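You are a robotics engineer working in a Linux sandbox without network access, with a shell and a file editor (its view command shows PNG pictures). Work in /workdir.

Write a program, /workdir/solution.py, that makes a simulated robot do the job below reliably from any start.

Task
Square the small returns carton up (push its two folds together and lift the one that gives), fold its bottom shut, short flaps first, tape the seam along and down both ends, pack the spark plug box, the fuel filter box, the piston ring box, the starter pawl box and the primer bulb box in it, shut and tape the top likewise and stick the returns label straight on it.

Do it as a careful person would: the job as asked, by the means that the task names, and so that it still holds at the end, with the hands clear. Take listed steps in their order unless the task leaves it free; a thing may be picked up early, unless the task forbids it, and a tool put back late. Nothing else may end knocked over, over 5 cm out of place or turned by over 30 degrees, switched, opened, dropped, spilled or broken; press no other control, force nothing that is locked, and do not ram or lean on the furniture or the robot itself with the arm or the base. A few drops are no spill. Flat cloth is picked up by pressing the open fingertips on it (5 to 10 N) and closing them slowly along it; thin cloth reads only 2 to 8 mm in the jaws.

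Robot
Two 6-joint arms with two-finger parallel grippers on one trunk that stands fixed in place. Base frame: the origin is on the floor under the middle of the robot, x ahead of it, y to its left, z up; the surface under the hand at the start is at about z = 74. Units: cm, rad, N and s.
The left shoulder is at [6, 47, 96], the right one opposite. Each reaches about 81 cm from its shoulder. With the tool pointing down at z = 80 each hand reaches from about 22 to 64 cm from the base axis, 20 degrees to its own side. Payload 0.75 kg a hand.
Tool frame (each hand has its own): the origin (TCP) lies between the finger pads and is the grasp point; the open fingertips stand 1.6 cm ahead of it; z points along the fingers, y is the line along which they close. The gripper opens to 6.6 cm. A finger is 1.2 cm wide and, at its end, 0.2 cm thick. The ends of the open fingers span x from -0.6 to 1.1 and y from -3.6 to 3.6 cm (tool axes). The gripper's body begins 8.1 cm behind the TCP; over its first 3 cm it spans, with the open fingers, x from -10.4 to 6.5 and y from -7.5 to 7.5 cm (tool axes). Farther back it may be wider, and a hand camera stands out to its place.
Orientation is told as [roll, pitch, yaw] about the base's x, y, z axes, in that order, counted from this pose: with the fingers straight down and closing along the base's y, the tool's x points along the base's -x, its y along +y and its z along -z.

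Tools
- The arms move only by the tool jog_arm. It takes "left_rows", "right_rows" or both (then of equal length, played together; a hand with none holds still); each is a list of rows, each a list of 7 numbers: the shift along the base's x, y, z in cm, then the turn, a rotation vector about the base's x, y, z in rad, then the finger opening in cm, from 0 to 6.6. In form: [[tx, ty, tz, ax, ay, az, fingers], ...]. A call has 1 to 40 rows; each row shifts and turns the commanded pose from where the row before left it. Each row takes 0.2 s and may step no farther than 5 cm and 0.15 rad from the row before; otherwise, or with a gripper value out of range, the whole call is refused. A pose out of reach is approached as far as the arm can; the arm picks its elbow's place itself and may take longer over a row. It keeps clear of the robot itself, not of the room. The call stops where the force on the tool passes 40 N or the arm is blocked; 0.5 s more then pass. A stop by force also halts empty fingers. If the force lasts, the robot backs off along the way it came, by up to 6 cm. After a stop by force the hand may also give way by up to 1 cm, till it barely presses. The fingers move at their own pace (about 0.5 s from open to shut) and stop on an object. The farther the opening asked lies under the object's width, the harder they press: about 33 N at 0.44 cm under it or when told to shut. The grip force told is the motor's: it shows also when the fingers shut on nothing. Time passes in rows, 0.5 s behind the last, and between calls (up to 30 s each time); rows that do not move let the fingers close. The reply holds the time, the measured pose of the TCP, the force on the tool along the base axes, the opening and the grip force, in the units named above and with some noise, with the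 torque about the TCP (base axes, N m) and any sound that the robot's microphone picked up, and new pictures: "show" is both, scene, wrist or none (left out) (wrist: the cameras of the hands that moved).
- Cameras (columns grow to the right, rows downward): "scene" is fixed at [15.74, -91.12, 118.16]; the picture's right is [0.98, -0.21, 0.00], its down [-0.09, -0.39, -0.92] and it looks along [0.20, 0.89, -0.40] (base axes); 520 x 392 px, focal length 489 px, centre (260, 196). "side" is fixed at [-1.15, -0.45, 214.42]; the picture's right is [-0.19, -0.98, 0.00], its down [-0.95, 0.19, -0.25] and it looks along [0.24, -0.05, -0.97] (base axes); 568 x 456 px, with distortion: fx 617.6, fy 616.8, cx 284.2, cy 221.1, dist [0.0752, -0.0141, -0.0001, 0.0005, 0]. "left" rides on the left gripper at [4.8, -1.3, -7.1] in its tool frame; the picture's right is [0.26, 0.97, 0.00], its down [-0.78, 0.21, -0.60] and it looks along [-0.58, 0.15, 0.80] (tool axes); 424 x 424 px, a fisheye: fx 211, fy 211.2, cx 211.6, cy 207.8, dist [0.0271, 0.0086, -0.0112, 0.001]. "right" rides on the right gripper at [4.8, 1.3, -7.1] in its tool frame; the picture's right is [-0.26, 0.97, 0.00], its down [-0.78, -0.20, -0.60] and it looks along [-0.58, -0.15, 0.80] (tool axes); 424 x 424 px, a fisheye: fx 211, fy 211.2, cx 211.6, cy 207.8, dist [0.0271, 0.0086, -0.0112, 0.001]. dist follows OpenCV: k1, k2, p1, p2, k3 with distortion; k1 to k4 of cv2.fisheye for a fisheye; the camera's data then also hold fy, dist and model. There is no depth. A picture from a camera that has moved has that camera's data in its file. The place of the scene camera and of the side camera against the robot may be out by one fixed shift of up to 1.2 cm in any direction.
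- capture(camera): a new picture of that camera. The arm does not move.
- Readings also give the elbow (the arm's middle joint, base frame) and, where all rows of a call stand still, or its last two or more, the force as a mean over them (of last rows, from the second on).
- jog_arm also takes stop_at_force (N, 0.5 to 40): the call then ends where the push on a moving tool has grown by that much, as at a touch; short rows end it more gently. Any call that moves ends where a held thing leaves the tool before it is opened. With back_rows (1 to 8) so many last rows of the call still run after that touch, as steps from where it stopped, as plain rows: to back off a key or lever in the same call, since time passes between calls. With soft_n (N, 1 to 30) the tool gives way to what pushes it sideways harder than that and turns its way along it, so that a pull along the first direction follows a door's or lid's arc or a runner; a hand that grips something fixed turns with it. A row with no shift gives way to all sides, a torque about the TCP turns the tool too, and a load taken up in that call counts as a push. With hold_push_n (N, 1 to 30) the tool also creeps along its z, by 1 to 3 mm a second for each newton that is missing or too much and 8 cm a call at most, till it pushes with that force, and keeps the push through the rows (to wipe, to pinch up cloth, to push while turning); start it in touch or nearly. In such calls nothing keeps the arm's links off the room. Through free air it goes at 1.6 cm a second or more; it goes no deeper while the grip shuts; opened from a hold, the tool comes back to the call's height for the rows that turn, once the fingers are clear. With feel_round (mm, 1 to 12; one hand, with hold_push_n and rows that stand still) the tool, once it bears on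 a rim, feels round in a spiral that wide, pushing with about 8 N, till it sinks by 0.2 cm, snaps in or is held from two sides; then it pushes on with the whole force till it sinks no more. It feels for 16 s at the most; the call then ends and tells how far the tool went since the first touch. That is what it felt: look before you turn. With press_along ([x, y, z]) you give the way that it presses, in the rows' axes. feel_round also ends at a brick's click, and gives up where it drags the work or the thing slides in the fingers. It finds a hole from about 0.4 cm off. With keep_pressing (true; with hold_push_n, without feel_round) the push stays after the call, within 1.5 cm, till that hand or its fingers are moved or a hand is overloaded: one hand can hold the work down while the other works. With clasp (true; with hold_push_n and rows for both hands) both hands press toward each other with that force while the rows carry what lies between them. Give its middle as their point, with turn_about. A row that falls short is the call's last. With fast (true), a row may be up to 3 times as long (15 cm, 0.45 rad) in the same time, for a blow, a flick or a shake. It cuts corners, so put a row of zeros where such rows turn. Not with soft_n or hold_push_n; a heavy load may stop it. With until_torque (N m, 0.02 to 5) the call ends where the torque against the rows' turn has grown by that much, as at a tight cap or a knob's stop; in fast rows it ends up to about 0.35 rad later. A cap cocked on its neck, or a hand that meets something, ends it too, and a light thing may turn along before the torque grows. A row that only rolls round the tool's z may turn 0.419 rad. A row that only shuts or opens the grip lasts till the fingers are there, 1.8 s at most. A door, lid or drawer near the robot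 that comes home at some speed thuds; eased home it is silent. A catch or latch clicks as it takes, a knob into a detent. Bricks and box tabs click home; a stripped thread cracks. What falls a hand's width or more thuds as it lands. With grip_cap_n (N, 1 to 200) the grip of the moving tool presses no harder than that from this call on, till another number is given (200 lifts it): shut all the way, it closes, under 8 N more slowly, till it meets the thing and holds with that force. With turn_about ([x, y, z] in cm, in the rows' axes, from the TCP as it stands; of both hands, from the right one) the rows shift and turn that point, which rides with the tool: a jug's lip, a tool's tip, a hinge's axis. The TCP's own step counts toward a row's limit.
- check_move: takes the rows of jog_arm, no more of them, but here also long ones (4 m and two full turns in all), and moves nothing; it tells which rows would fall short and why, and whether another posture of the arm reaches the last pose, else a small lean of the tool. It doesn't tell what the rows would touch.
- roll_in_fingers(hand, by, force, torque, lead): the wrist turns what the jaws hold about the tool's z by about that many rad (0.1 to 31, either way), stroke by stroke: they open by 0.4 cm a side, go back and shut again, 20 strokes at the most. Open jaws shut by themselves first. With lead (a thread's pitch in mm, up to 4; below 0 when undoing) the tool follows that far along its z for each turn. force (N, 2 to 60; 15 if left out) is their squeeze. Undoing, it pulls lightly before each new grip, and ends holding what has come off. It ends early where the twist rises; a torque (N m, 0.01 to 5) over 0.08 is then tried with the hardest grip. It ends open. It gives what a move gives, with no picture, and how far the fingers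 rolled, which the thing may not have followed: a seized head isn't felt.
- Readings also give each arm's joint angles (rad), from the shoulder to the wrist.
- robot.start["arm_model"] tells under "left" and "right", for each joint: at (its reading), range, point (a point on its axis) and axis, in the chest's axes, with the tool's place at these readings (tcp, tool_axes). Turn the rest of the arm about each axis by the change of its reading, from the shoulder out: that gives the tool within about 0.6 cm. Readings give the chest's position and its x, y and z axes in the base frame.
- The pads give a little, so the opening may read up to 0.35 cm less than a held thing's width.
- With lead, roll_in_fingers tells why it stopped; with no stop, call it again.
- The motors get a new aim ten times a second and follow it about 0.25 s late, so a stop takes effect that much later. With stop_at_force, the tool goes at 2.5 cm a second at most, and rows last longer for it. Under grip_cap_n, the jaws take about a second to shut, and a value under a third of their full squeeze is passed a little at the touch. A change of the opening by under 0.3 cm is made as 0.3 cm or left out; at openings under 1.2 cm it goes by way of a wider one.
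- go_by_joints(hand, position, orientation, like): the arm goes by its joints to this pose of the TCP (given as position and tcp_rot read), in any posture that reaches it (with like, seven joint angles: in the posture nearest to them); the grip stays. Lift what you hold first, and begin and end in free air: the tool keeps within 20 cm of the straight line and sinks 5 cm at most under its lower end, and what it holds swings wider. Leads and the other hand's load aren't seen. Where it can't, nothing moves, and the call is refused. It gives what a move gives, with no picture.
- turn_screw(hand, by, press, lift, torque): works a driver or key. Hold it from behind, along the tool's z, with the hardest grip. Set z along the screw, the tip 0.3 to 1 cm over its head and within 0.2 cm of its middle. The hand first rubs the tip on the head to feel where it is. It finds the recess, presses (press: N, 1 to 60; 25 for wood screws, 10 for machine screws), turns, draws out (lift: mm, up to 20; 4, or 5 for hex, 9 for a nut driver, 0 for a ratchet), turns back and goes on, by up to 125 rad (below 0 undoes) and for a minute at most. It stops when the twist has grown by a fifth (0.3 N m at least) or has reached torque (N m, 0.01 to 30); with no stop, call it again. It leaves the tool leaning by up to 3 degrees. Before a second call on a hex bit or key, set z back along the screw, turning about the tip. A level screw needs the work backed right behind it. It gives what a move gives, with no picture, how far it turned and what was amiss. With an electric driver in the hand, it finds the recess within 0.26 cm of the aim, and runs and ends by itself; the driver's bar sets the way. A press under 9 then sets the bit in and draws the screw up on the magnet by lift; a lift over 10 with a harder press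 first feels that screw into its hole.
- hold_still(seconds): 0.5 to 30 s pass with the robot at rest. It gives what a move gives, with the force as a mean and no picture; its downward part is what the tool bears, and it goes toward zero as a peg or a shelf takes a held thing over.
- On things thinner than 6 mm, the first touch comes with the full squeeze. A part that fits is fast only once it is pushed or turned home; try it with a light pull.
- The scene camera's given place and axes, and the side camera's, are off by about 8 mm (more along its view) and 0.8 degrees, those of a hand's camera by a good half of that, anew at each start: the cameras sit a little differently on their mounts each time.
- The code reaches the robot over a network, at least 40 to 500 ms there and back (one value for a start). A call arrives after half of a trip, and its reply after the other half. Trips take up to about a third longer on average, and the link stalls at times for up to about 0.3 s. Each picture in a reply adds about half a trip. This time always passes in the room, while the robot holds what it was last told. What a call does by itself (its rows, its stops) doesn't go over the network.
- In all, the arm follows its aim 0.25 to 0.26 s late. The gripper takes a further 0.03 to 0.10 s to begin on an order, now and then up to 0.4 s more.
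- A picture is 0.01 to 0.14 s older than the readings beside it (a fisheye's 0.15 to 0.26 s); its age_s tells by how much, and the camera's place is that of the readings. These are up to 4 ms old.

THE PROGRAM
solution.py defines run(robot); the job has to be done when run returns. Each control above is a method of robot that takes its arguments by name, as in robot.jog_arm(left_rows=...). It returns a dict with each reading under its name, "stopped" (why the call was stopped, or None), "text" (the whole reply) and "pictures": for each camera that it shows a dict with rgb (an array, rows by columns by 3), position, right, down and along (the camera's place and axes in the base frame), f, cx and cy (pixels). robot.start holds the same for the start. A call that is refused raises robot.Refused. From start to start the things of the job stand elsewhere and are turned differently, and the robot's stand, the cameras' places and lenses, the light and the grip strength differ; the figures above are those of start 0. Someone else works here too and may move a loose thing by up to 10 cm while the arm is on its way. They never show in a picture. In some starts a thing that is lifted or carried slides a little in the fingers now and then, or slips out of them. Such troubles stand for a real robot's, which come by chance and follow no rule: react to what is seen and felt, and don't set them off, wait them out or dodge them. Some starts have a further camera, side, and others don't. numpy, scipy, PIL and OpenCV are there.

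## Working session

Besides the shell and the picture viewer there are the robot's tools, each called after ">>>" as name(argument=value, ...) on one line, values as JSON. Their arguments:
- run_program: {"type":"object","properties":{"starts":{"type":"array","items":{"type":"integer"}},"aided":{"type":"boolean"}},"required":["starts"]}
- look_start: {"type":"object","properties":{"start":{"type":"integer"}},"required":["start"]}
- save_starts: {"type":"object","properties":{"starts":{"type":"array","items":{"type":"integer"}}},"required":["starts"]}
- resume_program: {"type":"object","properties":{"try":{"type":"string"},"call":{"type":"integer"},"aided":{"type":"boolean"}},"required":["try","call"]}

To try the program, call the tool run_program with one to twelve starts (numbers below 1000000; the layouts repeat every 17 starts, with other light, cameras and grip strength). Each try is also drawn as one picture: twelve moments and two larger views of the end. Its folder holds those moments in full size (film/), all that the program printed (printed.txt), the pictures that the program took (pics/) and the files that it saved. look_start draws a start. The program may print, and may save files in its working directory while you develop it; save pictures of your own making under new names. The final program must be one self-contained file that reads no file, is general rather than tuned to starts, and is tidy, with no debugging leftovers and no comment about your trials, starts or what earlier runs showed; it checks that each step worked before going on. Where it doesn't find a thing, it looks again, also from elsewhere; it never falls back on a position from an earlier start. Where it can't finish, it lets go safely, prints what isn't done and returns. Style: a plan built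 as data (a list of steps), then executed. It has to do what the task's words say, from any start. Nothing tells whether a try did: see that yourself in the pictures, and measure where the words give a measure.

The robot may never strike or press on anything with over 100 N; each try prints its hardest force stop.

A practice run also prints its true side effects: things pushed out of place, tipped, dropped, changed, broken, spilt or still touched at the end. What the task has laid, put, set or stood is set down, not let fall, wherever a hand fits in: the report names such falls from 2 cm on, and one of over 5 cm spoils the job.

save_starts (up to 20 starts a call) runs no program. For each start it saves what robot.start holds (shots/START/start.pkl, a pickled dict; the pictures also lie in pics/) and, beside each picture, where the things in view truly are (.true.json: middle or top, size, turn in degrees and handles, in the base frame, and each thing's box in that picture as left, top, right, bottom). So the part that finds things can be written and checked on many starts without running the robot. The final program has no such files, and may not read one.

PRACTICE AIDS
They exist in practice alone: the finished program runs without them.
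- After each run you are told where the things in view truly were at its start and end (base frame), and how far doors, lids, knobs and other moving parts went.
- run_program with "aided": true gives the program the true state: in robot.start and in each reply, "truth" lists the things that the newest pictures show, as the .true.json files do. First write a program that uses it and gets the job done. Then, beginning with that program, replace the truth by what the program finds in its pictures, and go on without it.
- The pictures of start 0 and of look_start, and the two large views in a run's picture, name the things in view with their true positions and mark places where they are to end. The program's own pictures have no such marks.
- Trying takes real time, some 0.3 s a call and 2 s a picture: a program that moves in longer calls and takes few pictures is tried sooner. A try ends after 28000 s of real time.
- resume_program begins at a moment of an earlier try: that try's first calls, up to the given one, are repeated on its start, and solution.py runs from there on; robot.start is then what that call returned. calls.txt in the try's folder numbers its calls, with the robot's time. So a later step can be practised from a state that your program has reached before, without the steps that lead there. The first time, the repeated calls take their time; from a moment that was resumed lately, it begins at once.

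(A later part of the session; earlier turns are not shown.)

```bash
cd /workdir && cat src/d2_fit.py src/d3_eyes.py
```

```text
# ---------------------------------------------------------------- fitting shapes to pictures

ROUNDS = 1, 0.35, 0.12  # a fit searches over these shares of its spread, one after the other


def seen_marks(view, parts, watched):
    """The marks on the watched parts' edges that this picture shows: a function from the parts to their points, and their directions."""
    marks = {k: parts[k].marks(view.p, 5 * norm(parts[k].p - view.p) / view.focal[0]) for k in watched}
    points = lambda parts: np.vstack([parts[k].p + local * parts[k].half @ parts[k].R.T for k, (local, _) in marks.items()])
    owner = np.repeat(np.arange(len(marks)), [len(local) for local, _ in marks.values()])
    at = points(parts)
    seen = sample(view.clear, view.project(at)) > 0.9
    for k, part in parts.items():
        seen &= ~part.hides(view.p, at) | np.array([other == k for other in marks])[owner]
    along = np.vstack([way @ parts[k].R.T for k, (_, way) in marks.items()])
    return lambda parts: points(parts)[seen], along[seen], np.array([parts[k].p for k in marks])[owner[seen]]


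def edges_across(view, pixels, normals, reach, colour):
    """For lines across the marks, from outside to inside in half pixels: how clearly an edge of a thing of this colour lies at each place."""
    at = pixels[:, None] + np.arange(-reach, reach + 0.1, 0.5)[:, None] * normals[:, None]
    along = normals[:, None, ::-1] * vec(-1, 1)
    sx, sy = (sum(sample(slope, at + t * along) for t in (-1.5, 0, 1.5)) / 3 for slope in view.slopes)
    nx, ny = normals.T[..., None, None].astype(np.float32)
    across, aside, tone = sx * nx + sy * ny, sy * nx - sx * ny, sample(view.tone, at)
    steep = np.linalg.norm(across, axis=-1)
    peak = (steep >= np.roll(steep, 1, 1)) & (steep > np.roll(steep, -1, 1))
    contrast = np.maximum(0, steep - 2 * np.linalg.norm(aside, axis=-1)) / np.exp(tone).mean(-1)
    found = peak * contrast / (contrast + 0.04) * (0.3 + 0.7 * np.roll(colour(tone), -5, 1)) * sample(view.clear, at)
    found[:, :2] = found[:, -5:] = 0
    return found


def fit(views, model, x, spread, colour, watched=None, rounds=ROUNDS):
    """The values near x at which the edges of model(x), a dict of solids, lie best on edges in the pictures.
    Tells them, the share of the marks that find an edge, and how many marks there are."""
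    rng, x, spread = np.random.default_rng(0), np.array(x, float), np.array(spread, float)
    for share in rounds:
        parts, nudged = model(x), [model(x + 0.01 * share * spread * d) for d in np.eye(len(x))]
        lines = []
        for view in views:
            points, along, middles = seen_marks(view, parts, watched or list(parts))
            pixels, normals = view.normals(points(parts), along)
            normals *= np.where(((view.project(middles) - pixels) * normals).sum(1) < 0, -1, 1)[:, None]
            lines.append((view, pixels, normals, np.column_stack([((view.project(points(other)) - pixels) * normals).sum(1) * 100 for other in nudged])))
        J = np.vstack([line[3] for line in lines])
        if len(J) < 8:
            return x, 0.0, len(J)
        travel = np.percentile(np.linalg.norm(J, axis=1), 85)
        reach, width = int(min(2.2 * travel, 34)) + 6, np.clip(travel / 6, 0.9, 2.5)
        found = np.vstack([edges_across(*line[:3], reach, colour) for line in lines if len(line[1])])
        table = np.max([np.roll(found, k, 1) * math.exp(-0.5 * (k / 2 / width) ** 2) for k in range(-int(5 * width), int(5 * width) + 1)], axis=0)
        table[:, [0, -1]] = 0
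        support = lambda tries: table[np.arange(len(J)), np.clip(np.rint(2 * (tries @ J.T + reach)).astype(int), 0, 4 * reach)].mean(1)
        tries = rng.normal(size=(12 * 4 ** min(len(x), 4), len(x)))
        for blur in (0.3, 0.2, 0.12, 0.07, 0.04, 0.02):
            best = tries[np.argsort(0.004 * (tries ** 2).sum(1) - support(tries))[:10]]
            tries = np.vstack([best, np.repeat(best, 5 * len(x), axis=0) + blur * rng.normal(size=(50 * len(x), len(x)))])
        x = x + best[0] * share * spread
    return x, float(support(best[:1])[0]), len(J)


def search(views, colour, shape, height, low, high, turns, count=3, skip=()):
    """The likeliest places and turns, between two corners of the table, of a patch of this colour whose shape is that of these solids."""
    cell = 0.4
    grid = np.stack(np.meshgrid(np.arange(low[0], high[0], cell), np.arange(low[1], high[1], cell), [height], indexing='ij'), -1)[:, :, 0]
    weights = [sample(view.clear, view.project(grid)) / ((grid - view.p) ** 2).sum(-1) ** 2 for view in views]
    plan = sum(w * colour(sample(view.tone, view.project(grid))) for view, w in zip(views, weights)) / (sum(weights) + 1e-12)
    for solid in skip:
        plan *= solid.distance(grid * vec(1, 1, 0) + solid.p[2] * EZ) > 1
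    steps = cell * np.arange(-1, 1.001, 1 / int((max(np.abs(solid.corners()).max() for solid in shape) + 4) / cell))
    steps = steps / (steps[1] - steps[0]) * cell
    stencil = np.stack(np.meshgrid(steps, steps, [0], indexing='ij'), -1)[:, :, 0]
    scores = []
    for turn in turns:
        away = np.min([solid.distance(stencil @ rot(EZ, turn) + solid.p[2] * EZ) for solid in shape], axis=0)
        inside, round_it = away < 0, (away > 0.6) & (away < 2.5)
        scores.append(cv2.filter2D(plan, -1, inside / inside.sum() - 1.3 * round_it / round_it.sum(), borderType=cv2.BORDER_CONSTANT))
    scores, places = np.array(scores), []
    for _ in range(count):
        k, i, j = np.unravel_index(scores.argmax(), scores.shape)
        places.append((vec(*grid[i, j, :2], turns[k]), scores[k, i, j]))
        scores[:, np.linalg.norm(grid - grid[i, j], axis=-1) < 4] = -1
    return places


def best_fit(views, model, starts, spread, colour, enough, watched=None, rounds=ROUNDS):
    """Fits from one start after the other, till enough of the marks find an edge."""
    best = None, -1, 0
    for x in starts:
        best = max(best, fit(views, model, x, spread, colour, watched, rounds), key=lambda result: result[1])
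        if best[1] > enough:
            break
    return best


# ---------------------------------------------------------------- what the things look like

def is_white(tone):
    light, red, yellow = shades(tone)
    return ramp(red + yellow, 0.24, 0.14) * ramp(red + yellow, -0.2, -0.1) * ramp(light, 4.6, 5.0)


def is_card(tone):
    _, red, yellow = shades(tone)
    return ramp(yellow, 0.2, 0.28) * ramp(red, 0.05, 0.13)


def is_red(tone):
    _, red, yellow = shades(tone)
    return ramp(red - yellow, 0.15, 0.4)


def is_green(tone):
    _, red, yellow = shades(tone)
    return ramp(yellow - red, 0.15, 0.35) * ramp(red, 0.05, -0.05)


def is_blue(tone):
    return ramp(shades(tone)[2], -0.03, -0.15)


def is_yellow(tone):
    _, red, yellow = shades(tone)
    return ramp(yellow - red, 0.2, 0.4) * ramp(red, 0, 0.08)


def is_gun(tone):
    return np.maximum(is_red(tone), is_card(tone))


def flat_carton(x):
    n = heading(x[2] + 90)
    return Carton(vec(x[0], x[1], MAT + 0.61), np.column_stack([n, EZ, np.cross(n, EZ)]), 2)


def placed(c, x):
    """The carton moved on the table to x: its middle, its turn and, where given, the angle between its walls."""
    moved = copy.copy(c)
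    moved.p, moved.R, moved.angle = vec(x[0], x[1], c.p[2]), rot(EZ, x[2]) @ c.R, x[3] if len(x) > 3 else c.angle
    return moved


def folded(c, flap, angle):
    moved = copy.copy(c)
    moved.flaps = {**c.flaps, flap: angle}
    return moved


def gun_parts(p, G):
    return {'handle': Solid(p + G @ vec(-8.74, -1.77, 0.05), G, (12.75, 2.0, 3.1)), 'roll': Drum(p + G @ vec(3.65, 0.95, 0.15), G, (10.85, 10.85, 4.77)),
            'hub': Drum(p + G @ vec(3.65, 0.95, 2.56), G, (7.58, 7.58, 0.2)), 'roller': Drum(p + G @ ROLLER, G, (2.34, 2.34, 5.0))}


def lying(x, height):
    return vec(x[0], x[1], height), rot(EZ, x[2])


class Kind:
    """How a thing looks as it lies at x (its place and turn): its solids, its colour, its top's height and the turns that it may have."""

    def __init__(self, shape, colour, height, turns, printed=False):
        self.shape, self.colour, self.height, self.turns = shape, colour, height, turns
        self.rim = (lambda tone: np.maximum(colour(tone), 0.7 * is_white(tone))) if printed else colour

    def refit(self, views, x, doubt=1.0):
        spread = vec(0.6, 0.6, min(9, 40 / max(solid.half.max() for solid in self.shape(x).values())))
        return fit(views, self.shape, x, spread * doubt, self.rim)[:2]

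    def find(self, views, low, high, skip):
        """Searches the table between two corners: the thing's place and turn, and the share of its edges that are seen."""
        solids = list(self.shape(np.zeros(3)).values())
        others = (-30, 30, 90) if len(solids) == 1 and solids[0].half[0] < 1.3 * solids[0].half[1] else ()
        fits = [(*self.refit(views, x + turn * EZ), score) for x, score in search(views, self.colour, solids, self.height, low, high, self.turns, skip=skip)
                for turn in (0, *others) if score > 0.1]
        return max(fits, key=lambda result: result[1] + result[2] / 2, default=(None, 0))[:2]


def box_kind(size, colour):
    return Kind(lambda x: {'box': Solid(*lying(x, TABLE + size[2] / 2), size)}, colour, TABLE + size[2] - 0.3, range(0, 180, 15), True)


KINDS = {'flat carton': Kind(lambda x: {key: solid for key, solid in flat_carton(x).panels().items() if {key, key[0]} & {'back', 'left'}},
                             is_card, MAT + 1, range(-50, 51, 5)),
         'tape gun': Kind(lambda x: gun_parts(*lying(x, TABLE + GUN_HALF)), is_gun, TABLE + 4.5, range(-60, 81, 10)),
         'label': Kind(lambda x: {'label': Solid(*lying(x, FEEDER_TOP), (*LABEL, 0.02))}, is_white, FEEDER_TOP, range(-70, 71, 10)),
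         **{name: box_kind(size, colour) for (name, size), colour in zip(BOXES.items(), (is_yellow, is_green, is_red, is_blue, is_white))}}


def refit_carton(views, c, loose=2):
    x, support, _ = fit(views, lambda x: placed(c, x).panels(), vec(*c.p[:2], 0, c.angle), (1.2, 1.2, 7, loose), is_card, rounds=(0.15,))
    return placed(c, x), support


def find_carton(views, c, flaps, reach=0):
    """The standing carton within some cm of where it is thought to be, with the angles of these flaps, and the share of its edges that are seen."""
    loose = 8 if max(c.flaps.values()) < 45 else 2
    steady = [key for key in c.panels() if key not in flaps]
    shifts = sorted(itertools.product(range(-reach, reach + 1, 4), repeat=2), key=norm)
    changes = (0, 0), (-16, 0), (16, 0), (0, -2 * loose), (0, 2 * loose), (-35, 0), (35, 0)
    starts = [vec(*c.p[:2], 0, c.angle) + (*shift, *change) for change in changes for shift in shifts]
    x = best_fit(views, lambda x: placed(c, x).panels(), starts, (1.2, 1.2, 7, loose), is_card, 0.35, steady)[0]
    c = placed(c, x)
    for flap in flaps:
        tries = [fit(views, lambda x: folded(c, flap, x[0]).panels(), [c.flaps[flap] + d], [5], is_card, [flap], (1, 0.3)) for d in (0, -12, 12, -24)]
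        angle = max(tries, key=lambda result: (result[1] - 0.15) * result[2] - 0.1 * abs(result[0][0] - c.flaps[flap]))[0][0]
        c = folded(c, flap, angle)
    return refit_carton(views, c, loose)


def find_held_gun(views, pose, held, around):
    """How the gun lies in the hand at this pose, near how it is thought to, and the share of its edges that are seen."""
    def in_hand(x):
        turn = turned(np.radians(x[3:]))
        return x[:3] + turn @ held[0], turn @ held[1]

    def model(x):
        roller, G = in_hand(x)
        G = pose[1] @ G
        return {**gun_parts(pose[0] + pose[1] @ roller - G @ ROLLER, G), **around}

    def pivoted(turn, slide):
        return vec(*((rot(EY, turn) - np.eye(3)) @ held[0] + slide * EX), 0, turn, 0)

    starts = [pivoted(turn, slide) for slide in (0, 1.2, -1.2) for turn in (0, -6, 6, -12, 12, -20, 20)]
    x, support, _ = best_fit(views, model, starts, (0.4, 0.12, 0.35, 1.5, 3, 1.2), is_gun, 0.33, list(gun_parts(*held)), (1, 0.5, 0.25, 0.1))
    return in_hand(x), support


def find_held_label(views, tips, way):
    """For the label that hangs from these fingertips toward a level way: its shift to the left, its turn, and the share of its edges that are seen."""
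    def model(x):
        aside, turn, onward, rise, droop = x
        level = rot(EZ, azimuth(way) + turn)
        axes = level @ rot(EY, droop)
        return {'label': Solid(tips + aside * np.cross(EZ, way) + level @ vec(onward, 0, rise) + 3.5 * axes[:, 0], axes, (7, LABEL[1], 0.02))}

    starts = [(0, turn, 3, -0.5, 29) for turn in (0, -12, 12, -24, 24)]
    x, support, _ = best_fit(views, model, starts, (0.6, 5, 0.5, 0.4, 4), is_white, 0.55, rounds=(1, 0.5, 0.25, 0.12))
    return x[0], x[1], support


def tape_contrast(view, point, along, out):
    """How much the middle of a face of the carton differs in shade from the card on both sides of it, as it does under tape."""
    pixels = view.project(point + vec(-0.9, 0.9, -1.5, 1.5, -3.5, 3.5, -4, 4)[:, None, None] * np.cross(out, along) + vec(-0.4, 0, 0.4)[:, None] * along)
    if unit(view.p - point) @ out < 0.2 or sample(view.clear, pixels).min() < 0.9:
        return 0.0
    middle, sides = np.median(np.stack(shades(sample(view.tone, pixels)), -1).reshape(2, -1, 3), axis=1)
    return norm((middle - sides) * vec(0.5, 1.5, 1))


# ---------------------------------------------------------------- looking

# Poses from which both hands look at the mat: the way and lean of the fingers, their spin, their distance, and whether the wrist is bent back.
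TOUR = ((35, 40, 0, 26, False), (110, 25, -60, 26, False), (95, 55, 30, 34, False),
        (95, 55, -150, 34, True), (35, 40, -120, 26, True), (35, 40, 90, 26, True))
# Poses from which the right hand looks over its side of the table: the place, and the way that the fingers lean. The left hand mirrors them.
SURVEY = (((36, -35, 100), EY), ((50, -33, 97), EX))
WIDER_SURVEY = (((42, -18, 104), EX), ((30, -42, 95), EX), ((48, -44, 95), EY))
WORKSPACE = vec(14, -64), vec(78, 64)
SEEN = 0.35  # the share of its edges by which a thing counts as seen


class Eyes:
    """Finds the things in the pictures of the hands' cameras, and keeps where they were last seen."""

    def __init__(self, hands):
        self.hands = hands
        self.mat = None
        self.places = {}

    def views(self, *hands):
        H = self.hands
        return [View(H[hand], H[HANDS[hand == 'left']], H.call('capture', camera=hand)['pictures'][hand]) for hand in hands or HANDS]

    def survey(self, poses, hands=HANDS):
        views = []
        for place, way in poses:
            mirrors = {hand: vec(1, SIDE[hand], 1) for hand in hands}
            self.hands.swing(**{hand: (place * mirror, tool(leaning(way * mirror, 8), x=-EX), OPEN) for hand, mirror in mirrors.items()})
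            views += self.views(*hands)
        return views

    def calibrate(self):
        """Looks at the mat from many poses to learn how the arms and cameras are off, and tells all that was seen."""
        views = []
        for middle in (vec(42, 0, MAT), vec(39, 3, MAT)):
            for way, lean, spin, distance, bent in TOUR:
                fingers = {hand: leaning(heading(SIDE[hand] * way), lean) for hand in HANDS}
                self.hands.swing(bent=bent, **{hand: (middle - distance * z, rot(z, SIDE[hand] * spin) @ tool(z, x=-EZ), OPEN) for hand, z in fingers.items()})
                views += self.views()
            views += self.survey(SURVEY)
            flaws, mat, misfit = calibrate(views)
            if misfit < 0.3:
                break
        else:
            raise Failed('the mat is not seen well enough')
        self.mat = mat
        for hand in HANDS:
            self.hands[hand].adopt(flaws[hand])
        for view in views:
            view.other.calibrate(flaws[view.other.hand])
            view.mask()
        return views

    def solids(self, but=()):
        """The things on the table, as they were last seen."""
        solids = [solid for name, x in self.places.items() if name not in but for solid in KINDS[name].shape(x).values()]
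        if 'label' in self.places and 'label' not in but:
            p, R = lying(self.places['label'], (TABLE + FEEDER_TOP) / 2)
            solids.append(Solid(p + 2.6 * R[:, 0], R, (12, 12, FEEDER_TOP - TABLE)))
        return solids

    def obstacles(self):
        """The robot's own deck, the table with its things, and the leaning board behind the mat."""
        mat, lean = vec(38, 2, MAT) if self.mat is None else self.mat, rot(EY, 30)
        return [Solid(vec(-13, 0, 63.3), np.eye(3), (60, 160, 40)), Solid(mat + vec(21, 0, -10.2 + 8 * (not self.places)), np.eye(3), (80, 200, 20)),
                Solid(mat + vec(18, 2, 0) + 15 * lean[:, 2], lean, (0.5, 46, 30))] + self.solids()

    def spot(self, name, views, near=None):
        """Looks for a thing in these pictures, near a place or all over the table, and notes where it lies. Tells whether it is there."""
        low, high = WORKSPACE if near is None else (near[:2] - 16, near[:2] + 16)
        skip = self.solids(but=[name]) + [Solid(self.mat, np.eye(3), (31, 41, 1))] * (KINDS[name].colour is is_green)
        x, support = KINDS[name].find(views, low, high, skip)
        if support > SEEN:
            self.places[name] = x
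        return support > SEEN

    def find(self, name, views=()):
        """Finds a thing in the pictures given, or else looks round for it."""
        if views and self.spot(name, views):
            return
        views = self.survey(SURVEY)
        if not self.spot(name, views) and not self.spot(name, views + self.survey(WIDER_SURVEY)):
            raise Failed('the %s is not to be seen' % name)

    def still_there(self, name, *hands):
        """Looks at a thing again and notes where it is now. Tells whether it lay about where it was thought to."""
        views, old = self.views(*hands), self.places[name]
        x, support = KINDS[name].refit(views, old, 0.6)
        if support > SEEN:
            self.places[name] = x
        elif not self.spot(name, views, old):
            self.find(name)
            return False
        new = self.places[name]
        return norm((new - old)[:2]) < 1.5 and abs(wrap(new[2] - old[2])) < 12

    def redness(self, hand, *patches):
        """How red, against green, each of these patches of points is in a hand's picture."""
        view, = self.views(hand)
        return [np.median(shades(sample(view.tone, view.project(points)))[1]) for points in patches]

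    def carton(self, c, flaps):
        """Finds the standing carton and the angles of these flaps: where it is thought to be, then round that place, then from elsewhere."""
        views = self.views()
        for reach, poses, enough in ((0, (), 0.3), (8, (), 0.27), (12, SURVEY[:1], 0.22)):
            views += self.survey(poses)
            found, support = find_carton(views, c, flaps, reach)
            if support > enough:
                return found
        raise Failed('the carton is not to be seen standing on the mat')

    def rather(self, other, c):
        """Whether the carton looks more like this other one than as it is thought to be."""
        views = self.views()
        return refit_carton(views, other)[1] > refit_carton(views, c)[1] + 0.04

    def held_gun(self, held, around):
        """How the gun lies in the right hand."""
        for _ in range(2):
            found, support = find_held_gun(self.views(), self.hands['right'].pose, held, around)
            if support > 0.22:
                return found
        raise Failed('the tape gun is not to be seen in the hand')

    def held_label(self, way):
        """How far the label in the left hand is shifted to the left and turned."""
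        aside, turn, support = find_held_label(self.views('right'), self.hands['left'].pose[0], way)
        if support < SEEN:
            raise Failed('the label is not to be seen in the hand')
        return aside, turn

    def label(self, x, height, *hands):
        """The label's place and turn, if it lies flat near x at this height."""
        model = lambda x: {'label': Solid(*lying(x, height), (*LABEL, 0.02))}
        x, support, _ = best_fit(self.views(*hands), model, [x + turn * EZ for turn in (0, -12, 12)], (1, 1, 6), is_white, SEEN)
        return x if support > SEEN else None

    def packed(self, hand, c, name, x):
        """Whether a box is seen near x on the carton's floor."""
        model = lambda x: {**c.panels(), name: Solid(*lying(x, FLOOR + BOXES[name][2] / 2), BOXES[name])}
        colour = lambda tone: np.maximum(KINDS[name].colour(tone), 1 - is_card(tone))
        return fit(self.views(hand), model, x, (0.6, 0.6, 7), colour, [name])[1] > 0.2

    @staticmethod
    def taped(views, c, end):
        """Which spots of the seam are taped, from its middle toward an end (-1 or 1) and down the wall there."""
        way = end * c.seam
        spots = [(c.top + s * way, way, EZ) for s in (np.arange(6) + 0.5) * LONG / 12]
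        spots += [(c.top + (LONG / 2 + BOARD) * way - h * EZ, EZ, way) for h in (1.1, 2.8, 4.2)]
        return [max(tape_contrast(view, *spot) for view in views) > 0.07 for spot in spots]
```

```bash
cd /workdir && sed -n 1,400p src/e_steps.py
```

```text
# ---------------------------------------------------------------- squaring the carton up

STANDING = MAT + HINGE['long'] + FLAP  # the height of the carton's middle when it stands on its open flaps
UPRIGHT = MAT + RIM  # and when it stands on its shut bottom
SEAM = 122  # the way that the seam runs while both hands and the tape gun work on it
UPSIDE_DOWN = np.column_stack([EY, EX, -EZ])


Taken = collections.namedtuple('Taken', 'name hand width place pose bent')  # a thing in a hand, and where and how it was taken


class Job:
    """What the robot knows."""

    def __init__(self, robot):
        self.hands = Hands(robot, self.obstacles)
        self.eyes = Eyes(self.hands)
        self.carton = None
        self.gun_home = None
        self.gun_tilt = 0
        self.held = None
        self.taken = None

    @property
    def spot(self):
        """Where on the mat the carton is worked on: clear of the board behind it, and within reach."""
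        x = self.eyes.mat[0]
        return vec(x - np.interp(x, (36, 48), (0.5, 5.5)), 2.5, 0)

    def obstacles(self):
        return self.eyes.obstacles() + (list(self.carton.panels().values()) if self.carton else [])

    def look(self, *walls):
        """Finds the standing carton anew, and the angles of these walls' upper flaps."""
        self.carton = self.eyes.carton(self.carton, [(wall, self.carton.up) for wall in walls])
        return self.carton

    def parked(self, hand):
        """The hand stands back from the carton, with its camera on it."""
        z = leaning(heading(62 * SIDE[hand]), 45)
        return self.spot + 84 * EZ - 31 * z, tool(z, x=-EZ), OPEN

    def park(self, *hands):
        self.hands.swing(**{hand: self.parked(hand) for hand in hands or HANDS})

    def reach_for(self, name, hand, bent, poses):
        """Swings a hand to the first of the poses() at a thing and moves it on through the others, looking from each.
        Tells whether the thing lay still."""
        self.hands.swing(**{hand: poses()[0]}, bent=bent)
        for k in range(1, len(poses())):
            if not self.eyes.still_there(name, hand):
                return False
            self.hands.settle(**{hand: poses()[k]})
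        return self.eyes.still_there(name, hand)

    def take(self, name, hand, width):
        """Shuts a hand on a thing, whose width must then be felt."""
        arm = self.hands[hand]
        before = arm.grip
        self.hands.move(**{hand: (None, None, 0)}, wait=4)
        self.taken = Taken(name, hand, width, self.eyes.places.pop(name), arm.aim, arm.q[4] < 0)
        if not self.holds():
            self.release(before, self.taken.place)
            raise Failed('the jaws do not shut on the %s' % name)

    def holds(self):
        return -0.5 < self.hands[self.taken.hand].opening - self.taken.width < 0.5

    def release(self, opening, place=None):
        """Opens the hand that has taken a thing, which then lies at this place on the table, if at any."""
        arm, name, self.taken = self.hands[self.taken.hand], self.taken.name, None
        arm.load, arm.cargo = EMPTY, np.zeros((0, 3))
        if place is not None:
            self.eyes.places[name] = place
        self.hands.move(**{arm.hand: (None, None, min(OPEN, opening))}, wait=3)


def get_ready(job):
    views = job.eyes.calibrate()
    for name in KINDS:
        job.eyes.find(name, views[-16 if name == 'flat carton' else -4:])
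    job.gun_home = job.eyes.places['tape gun']


def on_short_wall(c, hand, along_wall, lean, press):
    """Open fingertips on a short wall, so far from its front edge, with the tool leaning toward its back edge."""
    middle, out, along, _ = c.wall(hand)
    x = out * sind(lean) - along * cosd(lean)
    return middle + out * (BOARD - press) + along * (along_wall - SHORT / 2) + 0.6 * x, tool(-out * cosd(lean) - along * sind(lean), x=x), OPEN


def askew(c, leans=(4, 4), press=0.3):
    """The hold in which the two hands work the walls against each other."""
    return {'left': on_short_wall(c, 'left', 3.5, leans[0], press), 'right': on_short_wall(c, 'right', 12.5, leans[1], press)}


class Opening:
    """The hands' poses while the flat carton is pushed against the left fingertips, opened to an angle and shifted inward."""

    def __init__(self, place, higher=0.0):
        c = flat_carton(place)
        self.axes, self.higher, self.fold = c.R, higher, vec(*(c.p + ((LONG + SHORT) / 2 + 0.6) * c.seam)[:2], MAT)

    def carton(self, angle, shift=0):
        n = self.axes[:, 0]
        return Carton(self.fold - n * (shift + LONG / 2) + BOARD * EZ + SHORT / 2 * (EZ * sind(angle) - n * cosd(angle)), self.axes, angle)

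    def at_folds(self, angle, radius, lift=0.0):
        n = self.axes[:, 0]
        left = tool(leaning(-n, np.interp(angle, (15, 50), (24, 35))), x=n)
        right = tool(leaning(n, np.interp(angle, (2, 30, 50), (35, 45, 60))), x=-n)
        wall, out = EZ * sind(angle) - n * cosd(angle), -n * sind(angle) - EZ * cosd(angle)
        edge = self.fold - LONG * n + BOARD * EZ + radius * wall + np.interp(angle, (20, 50), (-self.higher, BOARD)) * out
        return {'left': (self.fold + n * 0.6 * (left[:, 0] @ n) + EZ * (lift - 0.15 - 0.6 * left[2, 0]), left, OPEN),
                'right': (edge + 0.6 * right[:, 0] + EZ * lift, right, OPEN)}

    def on_walls(self, angle, shift, left_at, right_at, left_tilt, right_tilt, press=0.2):
        c = self.carton(angle, shift)
        return {'left': on_short_wall(c, 'left', left_at, angle - left_tilt, press),
                'right': on_short_wall(c, 'right', right_at, 180 - angle - right_tilt, press)}

    def on_right_wall(self, angle, radii):
        middle, _, along, _ = self.carton(angle).wall('right')
        return np.array([middle + (radius - SHORT / 2) * along + aside * self.axes[:, 2] for radius in radii for aside in (-7, -4, 0, 4, 7)])

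    def lifting(self):
        return [self.at_folds(*row) for row in ((2, 14.2), (8, 14.1), (15, 14.0), (25, 13.9), (40, 14.0), (50, 14.3))]

    def raising(self):
        return [self.on_walls(*row) for row in ((50, 0, 1, 14.8, 38, 60), (50, 0.5, 3.5, 14.8, 42, 62), (58, 3, 3.5, 14.8, 46, 66), (68, 5.5, 3.5, 14.8, 50, 72),
                                                (80, 7.5, 3.5, 14.8, 55, 85), (90, 8.5, 3.5, 12.5, 60, 85), (100, 8.5, 3.5, 12.5, 64, 76, 0.3))]

    def room(self, solids):
        poses = [self.at_folds(2, 16.6)] + self.lifting() + self.raising()
        points = np.vstack([p + hand_points(grip) @ R.T for pose in poses for p, R, grip in pose.values()])
        return min(solid.distance(points).min() for solid in solids)


def slide_carton(job):
    """Both hands press on the flat carton and slide it to a place on the mat where they have room beside its folds."""
    H, eyes = job.hands, job.eyes
    middle, solids = vec(max(job.spot[0], eyes.mat[0] - 3), eyes.mat[1] - 1.5, 0), eyes.solids(but=['flat carton'])
    merit = lambda place: min(Opening(place).room(solids), 1.5) - 0.12 * norm((place - middle)[:2])
    goal = max((middle + (x, y, 0) for x in (-1.5, 0, 1.5, 3) for y in range(-3, 5)), key=merit)

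    def on_top(place, height):
        p, n = vec(*place[:2], MAT + 1 + height), heading(place[2] + 90)
        return {hand: (p - SIDE[hand] * 11 * n, tool(leaning(SIDE[hand] * n, 25), x=-SIDE[hand] * n), OPEN) for hand in HANDS}

    for attempt in range(5):
        job.park()
        eyes.still_there('flat carton')
        place = eyes.places['flat carton']
        if norm((place - goal)[:2]) < 3 and abs(place[2]) < 4 + attempt and merit(place) > merit(goal) - 0.4 - 0.3 * attempt:
            return
        H.swing(**on_top(place, 8))
        H.move(**on_top(place, 1))
        H.move(**on_top(place, -0.5 - 0.2 * attempt), step=0.6, wait=2)
        H.move(**on_top(goal, -0.5 - 0.2 * attempt), step=0.7, turn=0.03, wait=1)
        H.move(**on_top(goal, 8))
        eyes.places['flat carton'] = goal
    raise Failed('the flat carton does not slide')


def push_folds(job):
    """The left fingertips stop one fold while the right ones push and lift the other, till the carton lies open."""
    H, eyes, higher = job.hands, job.eyes, 0.0
    for _ in range(8):
        slide_carton(job)
        opening = Opening(eyes.places['flat carton'], higher)
        H.swing(**opening.at_folds(2, 16.6, 6))
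        if not eyes.still_there('flat carton'):
            continue
        H.settle(**opening.at_folds(2, 16.6, 1.4))
        H.move(**opening.at_folds(2, 16.6), step=0.5)
        H.follow(opening.lifting()[:1], step=0.4, wait=1)
        H.follow(opening.lifting()[1:5], step=0.8, wait=1)
        wall, beneath = eyes.redness('right', opening.on_right_wall(40, (3, 4, 5, 6)), opening.on_right_wall(0, (7, 9, 11)))
        if wall > beneath + 0.27:
            break
        higher += 0.15 if beneath < -0.2 else -0.12  # the fingertips went under the fold, or over it
        H.follow(opening.lifting()[3::-1] + [opening.at_folds(2, 17), opening.at_folds(2, 17, 6)], step=0.8)
    else:
        raise Failed('the flat carton does not open')
    del eyes.places['flat carton']
    job.carton = opening.carton(100, 8.5)
    H.follow(opening.lifting()[5:] + opening.raising(), step=0.8, wait=1)


def standing(middle, angle, tip=90):
    """The carton with its short walls facing the two hands, tipped so far from lying to standing bottom up."""
    return Carton(middle, rot(EY, tip - 90) @ rot(EZ, 90 - angle) @ UPSIDE_DOWN, angle)


def stand_up(job):
    """Lifts the open carton between the hands and stands it on its top flaps."""
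    H, c = job.hands, job.carton
    spot = job.spot + (STANDING + 0.1) * EZ
    high = spot + 5 * EZ
    H.follow([askew(Carton(c.p + 3 * EZ, c.R, 100), (36, 4)), askew(standing(high, 100, 0))], step=1.0, turn=0.06, wait=1)
    H.follow([askew(standing(high, 100, tip)) for tip in range(15, 91, 15)] + [askew(standing(spot, 100))], step=1.0, turn=0.08, wait=1)
    job.carton = standing(spot, 70)
    H.move(**askew(standing(spot, 100), press=-5), step=0.8)
    H.shift(**{hand: -3 * SIDE[hand] * EY + 16 * EZ for hand in HANDS})
    job.park()
    job.look()


def astride_folds(c, off):
    """The open fingers astride the two upright folds, with one fingertip on each of a fold's walls."""
    poses, width = {}, 5.2
    for hand in HANDS:
        middle, out, short, _ = c.wall(hand)
        long, short = SIDE[hand] * c.seam, -SIDE[hand] * short
        fold = middle - short * SHORT / 2 - (long + short) * BOARD / sind(c.angle)
        most = azimuth(shoulder(hand) - fold) - 7 if hand == 'left' else 133
        way = SIDE[hand] * heading(np.clip(azimuth(c.seam) + c.angle / 2 + np.interp(c.angle, (60, 135), (0, -9)), 100, most))
        R = tool(leaning(way, 72), x=EZ)
        a, b = np.linalg.lstsq(np.column_stack([long, -short]), R[:, 1] * (width + 0.1), rcond=None)[0]
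        poses[hand] = *within_reach(hand, fold + (abs(a) * long + abs(b) * short) / 2 - (off + 0.2) * way + 2.0 * EZ, R), width
    return poses


def square_up(job):
    """Pushes the two folds together well past square and holds them, so that the carton springs back to square."""
    H, spot = job.hands, job.spot + STANDING * EZ

    def skewed(angle, share=1.0):
        seam = 106 - azimuth(vec(LONG + SHORT * cosd(angle), SHORT * sind(angle), 0))
        seam = azimuth(c.seam) + (seam - azimuth(c.seam)) * share
        return Carton(c.p + (spot - c.p) * share, rot(EZ, seam - 90) @ UPSIDE_DOWN, angle)

    for press in (0.4, 0.8, 1.2):
        c = job.carton
        H.swing(**{hand: (*within_reach(hand, p + 3 * EZ - 4 * SIDE[hand] * EY, R), grip) for hand, (p, R, grip) in astride_folds(c, 5).items()})
        H.settle(**astride_folds(c, 5), tolerance=0.4)
        H.move(**astride_folds(c, 0), step=1.2)
        H.follow([astride_folds(skewed(c.angle + (135 - c.angle) * t, min(1, 1.6 * t)), -press) for t in np.linspace(0.1, 1, 10)], step=0.8, wait=1)
        H.call('hold_still', seconds=30)
        H.follow([astride_folds(skewed(angle), 0) for angle in (125, 115, 105, 95, 88)] + [astride_folds(skewed(88), 5)], step=0.8)
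        H.shift(**{hand: 5 * EZ - 5 * SIDE[hand] * EY - 2 * EX for hand in HANDS})
        job.park()
        job.carton = skewed(95)
        if job.look().angle > 84:
            return
    raise Failed('the carton does not stay square')


# ---------------------------------------------------------------- carrying the carton

def posed(c, middle, turn=0.0, roll=0.0):
    """The carton moved to this middle, turned so far on the spot and rolled so far about the base's y."""
    moved = copy.deepcopy(c)
    moved.p, moved.R = middle, rot(EY, roll) @ rot(EZ, turn) @ c.R
    return moved


def by_walls(c, walls, press):
    """Shut fingertips on the middles of two opposite walls."""
    poses = {}
    for hand, wall in zip(HANDS, walls):
        middle, out, _, _ = c.wall(wall)
        way = SIDE[hand] * heading(90 + 0.28 * wrap(azimuth(out) - 90, 180))
        R = tool(leaning(way, 55), x=-EZ)
        poses[hand] = *within_reach(hand, middle + out * (BOARD - press + 0.6 * abs(R[:, 0] @ out) + 0.2 * abs(R[:, 1] @ out)) + 2.5 * EZ, R), 0
    return poses


def turn_carton(job, seam, half_round=False):
    """Slides the carton round between two fingertips, a quarter turn at a time, till it stands on its spot with its seam this way."""
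    H = job.hands
    left = wrap(seam - azimuth(job.carton.seam), 180) - 180 * half_round
    for attempt in range(7):
        c = job.carton
        if abs(left) < 3 + attempt and norm((c.p - job.spot)[:2]) < 1.5 + 0.3 * attempt:
            job.carton = c.facing(seam)
            return
        options = []
        for pair in (('left', 'right'), ('front', 'back')):
            walls = sorted(pair, key=lambda wall: -c.wall(wall)[1][1])
            line = azimuth(c.wall(walls[0])[1])
            turn = np.clip(line + left, 38, 138) - line
            options.append((abs(left - turn) + 0.1 * abs(line - 90) + 1000 * (not 34 < line < 142), turn, walls))
        _, turn, walls = min(options)
        goal = job.spot + c.p[2] * EZ
        path = [posed(c, c.p + (goal - c.p) * t + 0.2 * EZ, turn * t) for t in np.linspace(0, 1, 10)]
        end = posed(c, goal, turn)
        H.swing(**{hand: (*within_reach(hand, p + 9 * EZ, R), 0) for hand, (p, R, _) in by_walls(c, walls, -4).items()})
        H.settle(**by_walls(c, walls, -2))
        H.move(**by_walls(c, walls, 0.5), step=0.6, wait=1)
        H.follow([by_walls(k, walls, 0.5) for k in path + [end]], step=1.0, wait=1)
        H.move(**by_walls(end, walls, -3), step=0.8)
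        H.move(**{hand: within_reach(hand, p + 9 * EZ, R) for hand, (p, R, _) in by_walls(end, walls, -4).items()})
        job.park()
        job.carton = end
        left -= turn + wrap(azimuth(job.look().seam) - azimuth(c.seam) - turn)
    raise Failed('the carton does not turn')


def clasp(c, press, pitch=0.0):
    """Fingertips one above the other on each short wall, the tools square to them but pitched down so far."""
    poses = {}
    for hand in HANDS:
        middle, out, along, _ = c.wall(hand)
        R = rot(np.cross(out, EZ), pitch) @ tool(-out, x=-along)
        poses[hand] = middle + out * (BOARD - press + 1.75 * sind(pitch)) + 2.0 * c.R[:, 2], R, 3.5
    return poses


def turn_over(job):
    """Lifts the carton, rolls it over about its seam and sets it down on its taped bottom."""
    if job.carton.up > 0:
        return
    turn_carton(job, 90)
    H, c = job.hands, job.carton
    turn, high = 90 - azimuth(c.seam), job.spot + (STANDING + 4.5) * EZ
    H.swing(**{hand: (p + 12 * EZ, R, grip) for hand, (p, R, grip) in clasp(c, -5, 12).items()})
    H.settle(**clasp(c, -2.5, 12))
    H.move(**clasp(c, 0.7, 12), step=0.6, wait=1)
    path = [posed(c, c.p + 2 * EZ)] + [posed(c, high, turn, roll) for roll in range(0, 181, 15)] + [posed(c, job.spot + (UPRIGHT + 5) * EZ, turn, 180)]
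    down = posed(c, job.spot + (UPRIGHT - 0.1) * EZ, turn, 180)
    H.follow([clasp(k, 0.7) for k in path] + [clasp(posed(down, down.p + 2 * EZ), 0.7, 18), clasp(down, 0.7, 26)], step=1.0, turn=0.07, wait=1)
    job.carton = down
    H.move(**clasp(down, -3, 26), step=0.7)
    H.shift(**{hand: -3 * SIDE[hand] * EY + 16 * EZ for hand in HANDS})
    job.park()
    unturned = posed(job.look(), job.carton.p + (STANDING - UPRIGHT) * EZ)
    unturned.R = rot(unturned.seam, 180) @ unturned.R
    if job.eyes.rather(unturned, job.carton):
        job.carton = unturned
        raise Failed('the carton has not turned over')


# ---------------------------------------------------------------- the flaps

def fold_short_flaps(job):
    """Folds both short flaps well past shut and holds them there, so that they stay shut."""
    H = job.hands

    def on_flaps(angle, off=0.0):
        poses = {}
        for hand in HANDS:
            (hinge, way, normal), (_, out, along, _) = c.flap(hand, c.up, angle), c.wall(hand)
            away = along * np.sign(along @ c.across)
            R = tool(leaning(-out, np.interp(angle, (0, 60, 90, 150), (35, 22, 22, 2))) + 0.15 * away, x=-away)
            poses[hand] = *within_reach(hand, hinge + way * 3.7 + normal * (0.35 + off) + away * 1.5, R), 0
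        return poses

    for goal in (158, 162, 166):
        c = job.carton
        start = min(c.flaps[hand, c.up] for hand in HANDS)
        H.swing(**{hand: (*within_reach(hand, p + 7 * EZ, R), 0) for hand, (p, R, _) in on_flaps(start, 2.5).items()})
        H.settle(**on_flaps(start, 2.5))
        H.follow([on_flaps(angle) for angle in np.linspace(start, goal, 16)], step=1.0, wait=1)
        H.call('hold_still', seconds=30)
        H.follow([on_flaps(angle) for angle in np.linspace(goal, 60, 6)], step=1.5)
        H.move(**{hand: within_reach(hand, H[hand].aim[0] + 8 * EZ, H[hand].aim[1]) for hand in HANDS})
        job.park()
        c.flaps.update({(hand, c.up): 90 for hand in HANDS})
        c = job.look(*HANDS)
        if min(c.flaps[hand, c.up] for hand in HANDS) > 87:
            return
    raise Failed('the short flaps do not stay shut')


def on_long_flaps(c, angle, off, tilt, inside=False):
    """Shut fingers on the outside, or the inside, of both long flaps."""
    poses = {}
    for hand in HANDS:
        wall = c.long_wall(hand)
        (hinge, way, normal), out = c.flap(wall, c.up, angle), c.wall(wall)[1]
        R = tool(leaning(-out, tilt), x=-out if inside else out)
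        side = -1 if inside else 1
        poses[hand] = *within_reach(hand, hinge + way * (5.8 if inside else 5.2) + side * normal * (BOARD / 2 + off + 0.6 * abs(R[:, 0] @ normal)), R), 0
    return poses


def fold_long_flaps(job):
    """Folds both long flaps down on the short ones; they spring back about half way."""
    H = job.hands
    for goal in (92, 97, 102):
        c = job.carton
        walls = [c.long_wall(hand) for hand in HANDS]
        start = min(c.flaps[wall, c.up] for wall in walls)
        tilt = lambda angle: np.interp(angle, (-30, 0, 90), (62, 48, 40))
        H.swing(**{hand: (*within_reach(hand, p + 6 * EZ, R), 0) for hand, (p, R, _) in on_long_flaps(c, start, 4, tilt(start)).items()})
        H.settle(**on_long_flaps(c, start, 1.5, tilt(start)))
        H.follow([on_long_flaps(c, angle, 0, tilt(angle)) for angle in np.linspace(start, goal, 12)], step=1.0, wait=1)
        H.call('hold_still', seconds=30)
        H.follow([on_long_flaps(c, angle, 0, tilt(angle)) for angle in np.linspace(goal, 25, 5)], step=1.5)
        H.move(**{hand: within_reach(hand, H[hand].aim[0] + 6 * EZ, H[hand].aim[1]) for hand in HANDS})
        job.park()
        c.flaps.update({(wall, c.up): 52 for wall in walls})
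        c = job.look(*walls)
        if min(c.flaps[wall, c.up] for wall in walls) > 42:
            return
    raise Failed('the long flaps do not fold')


def spread_flaps(job):
```

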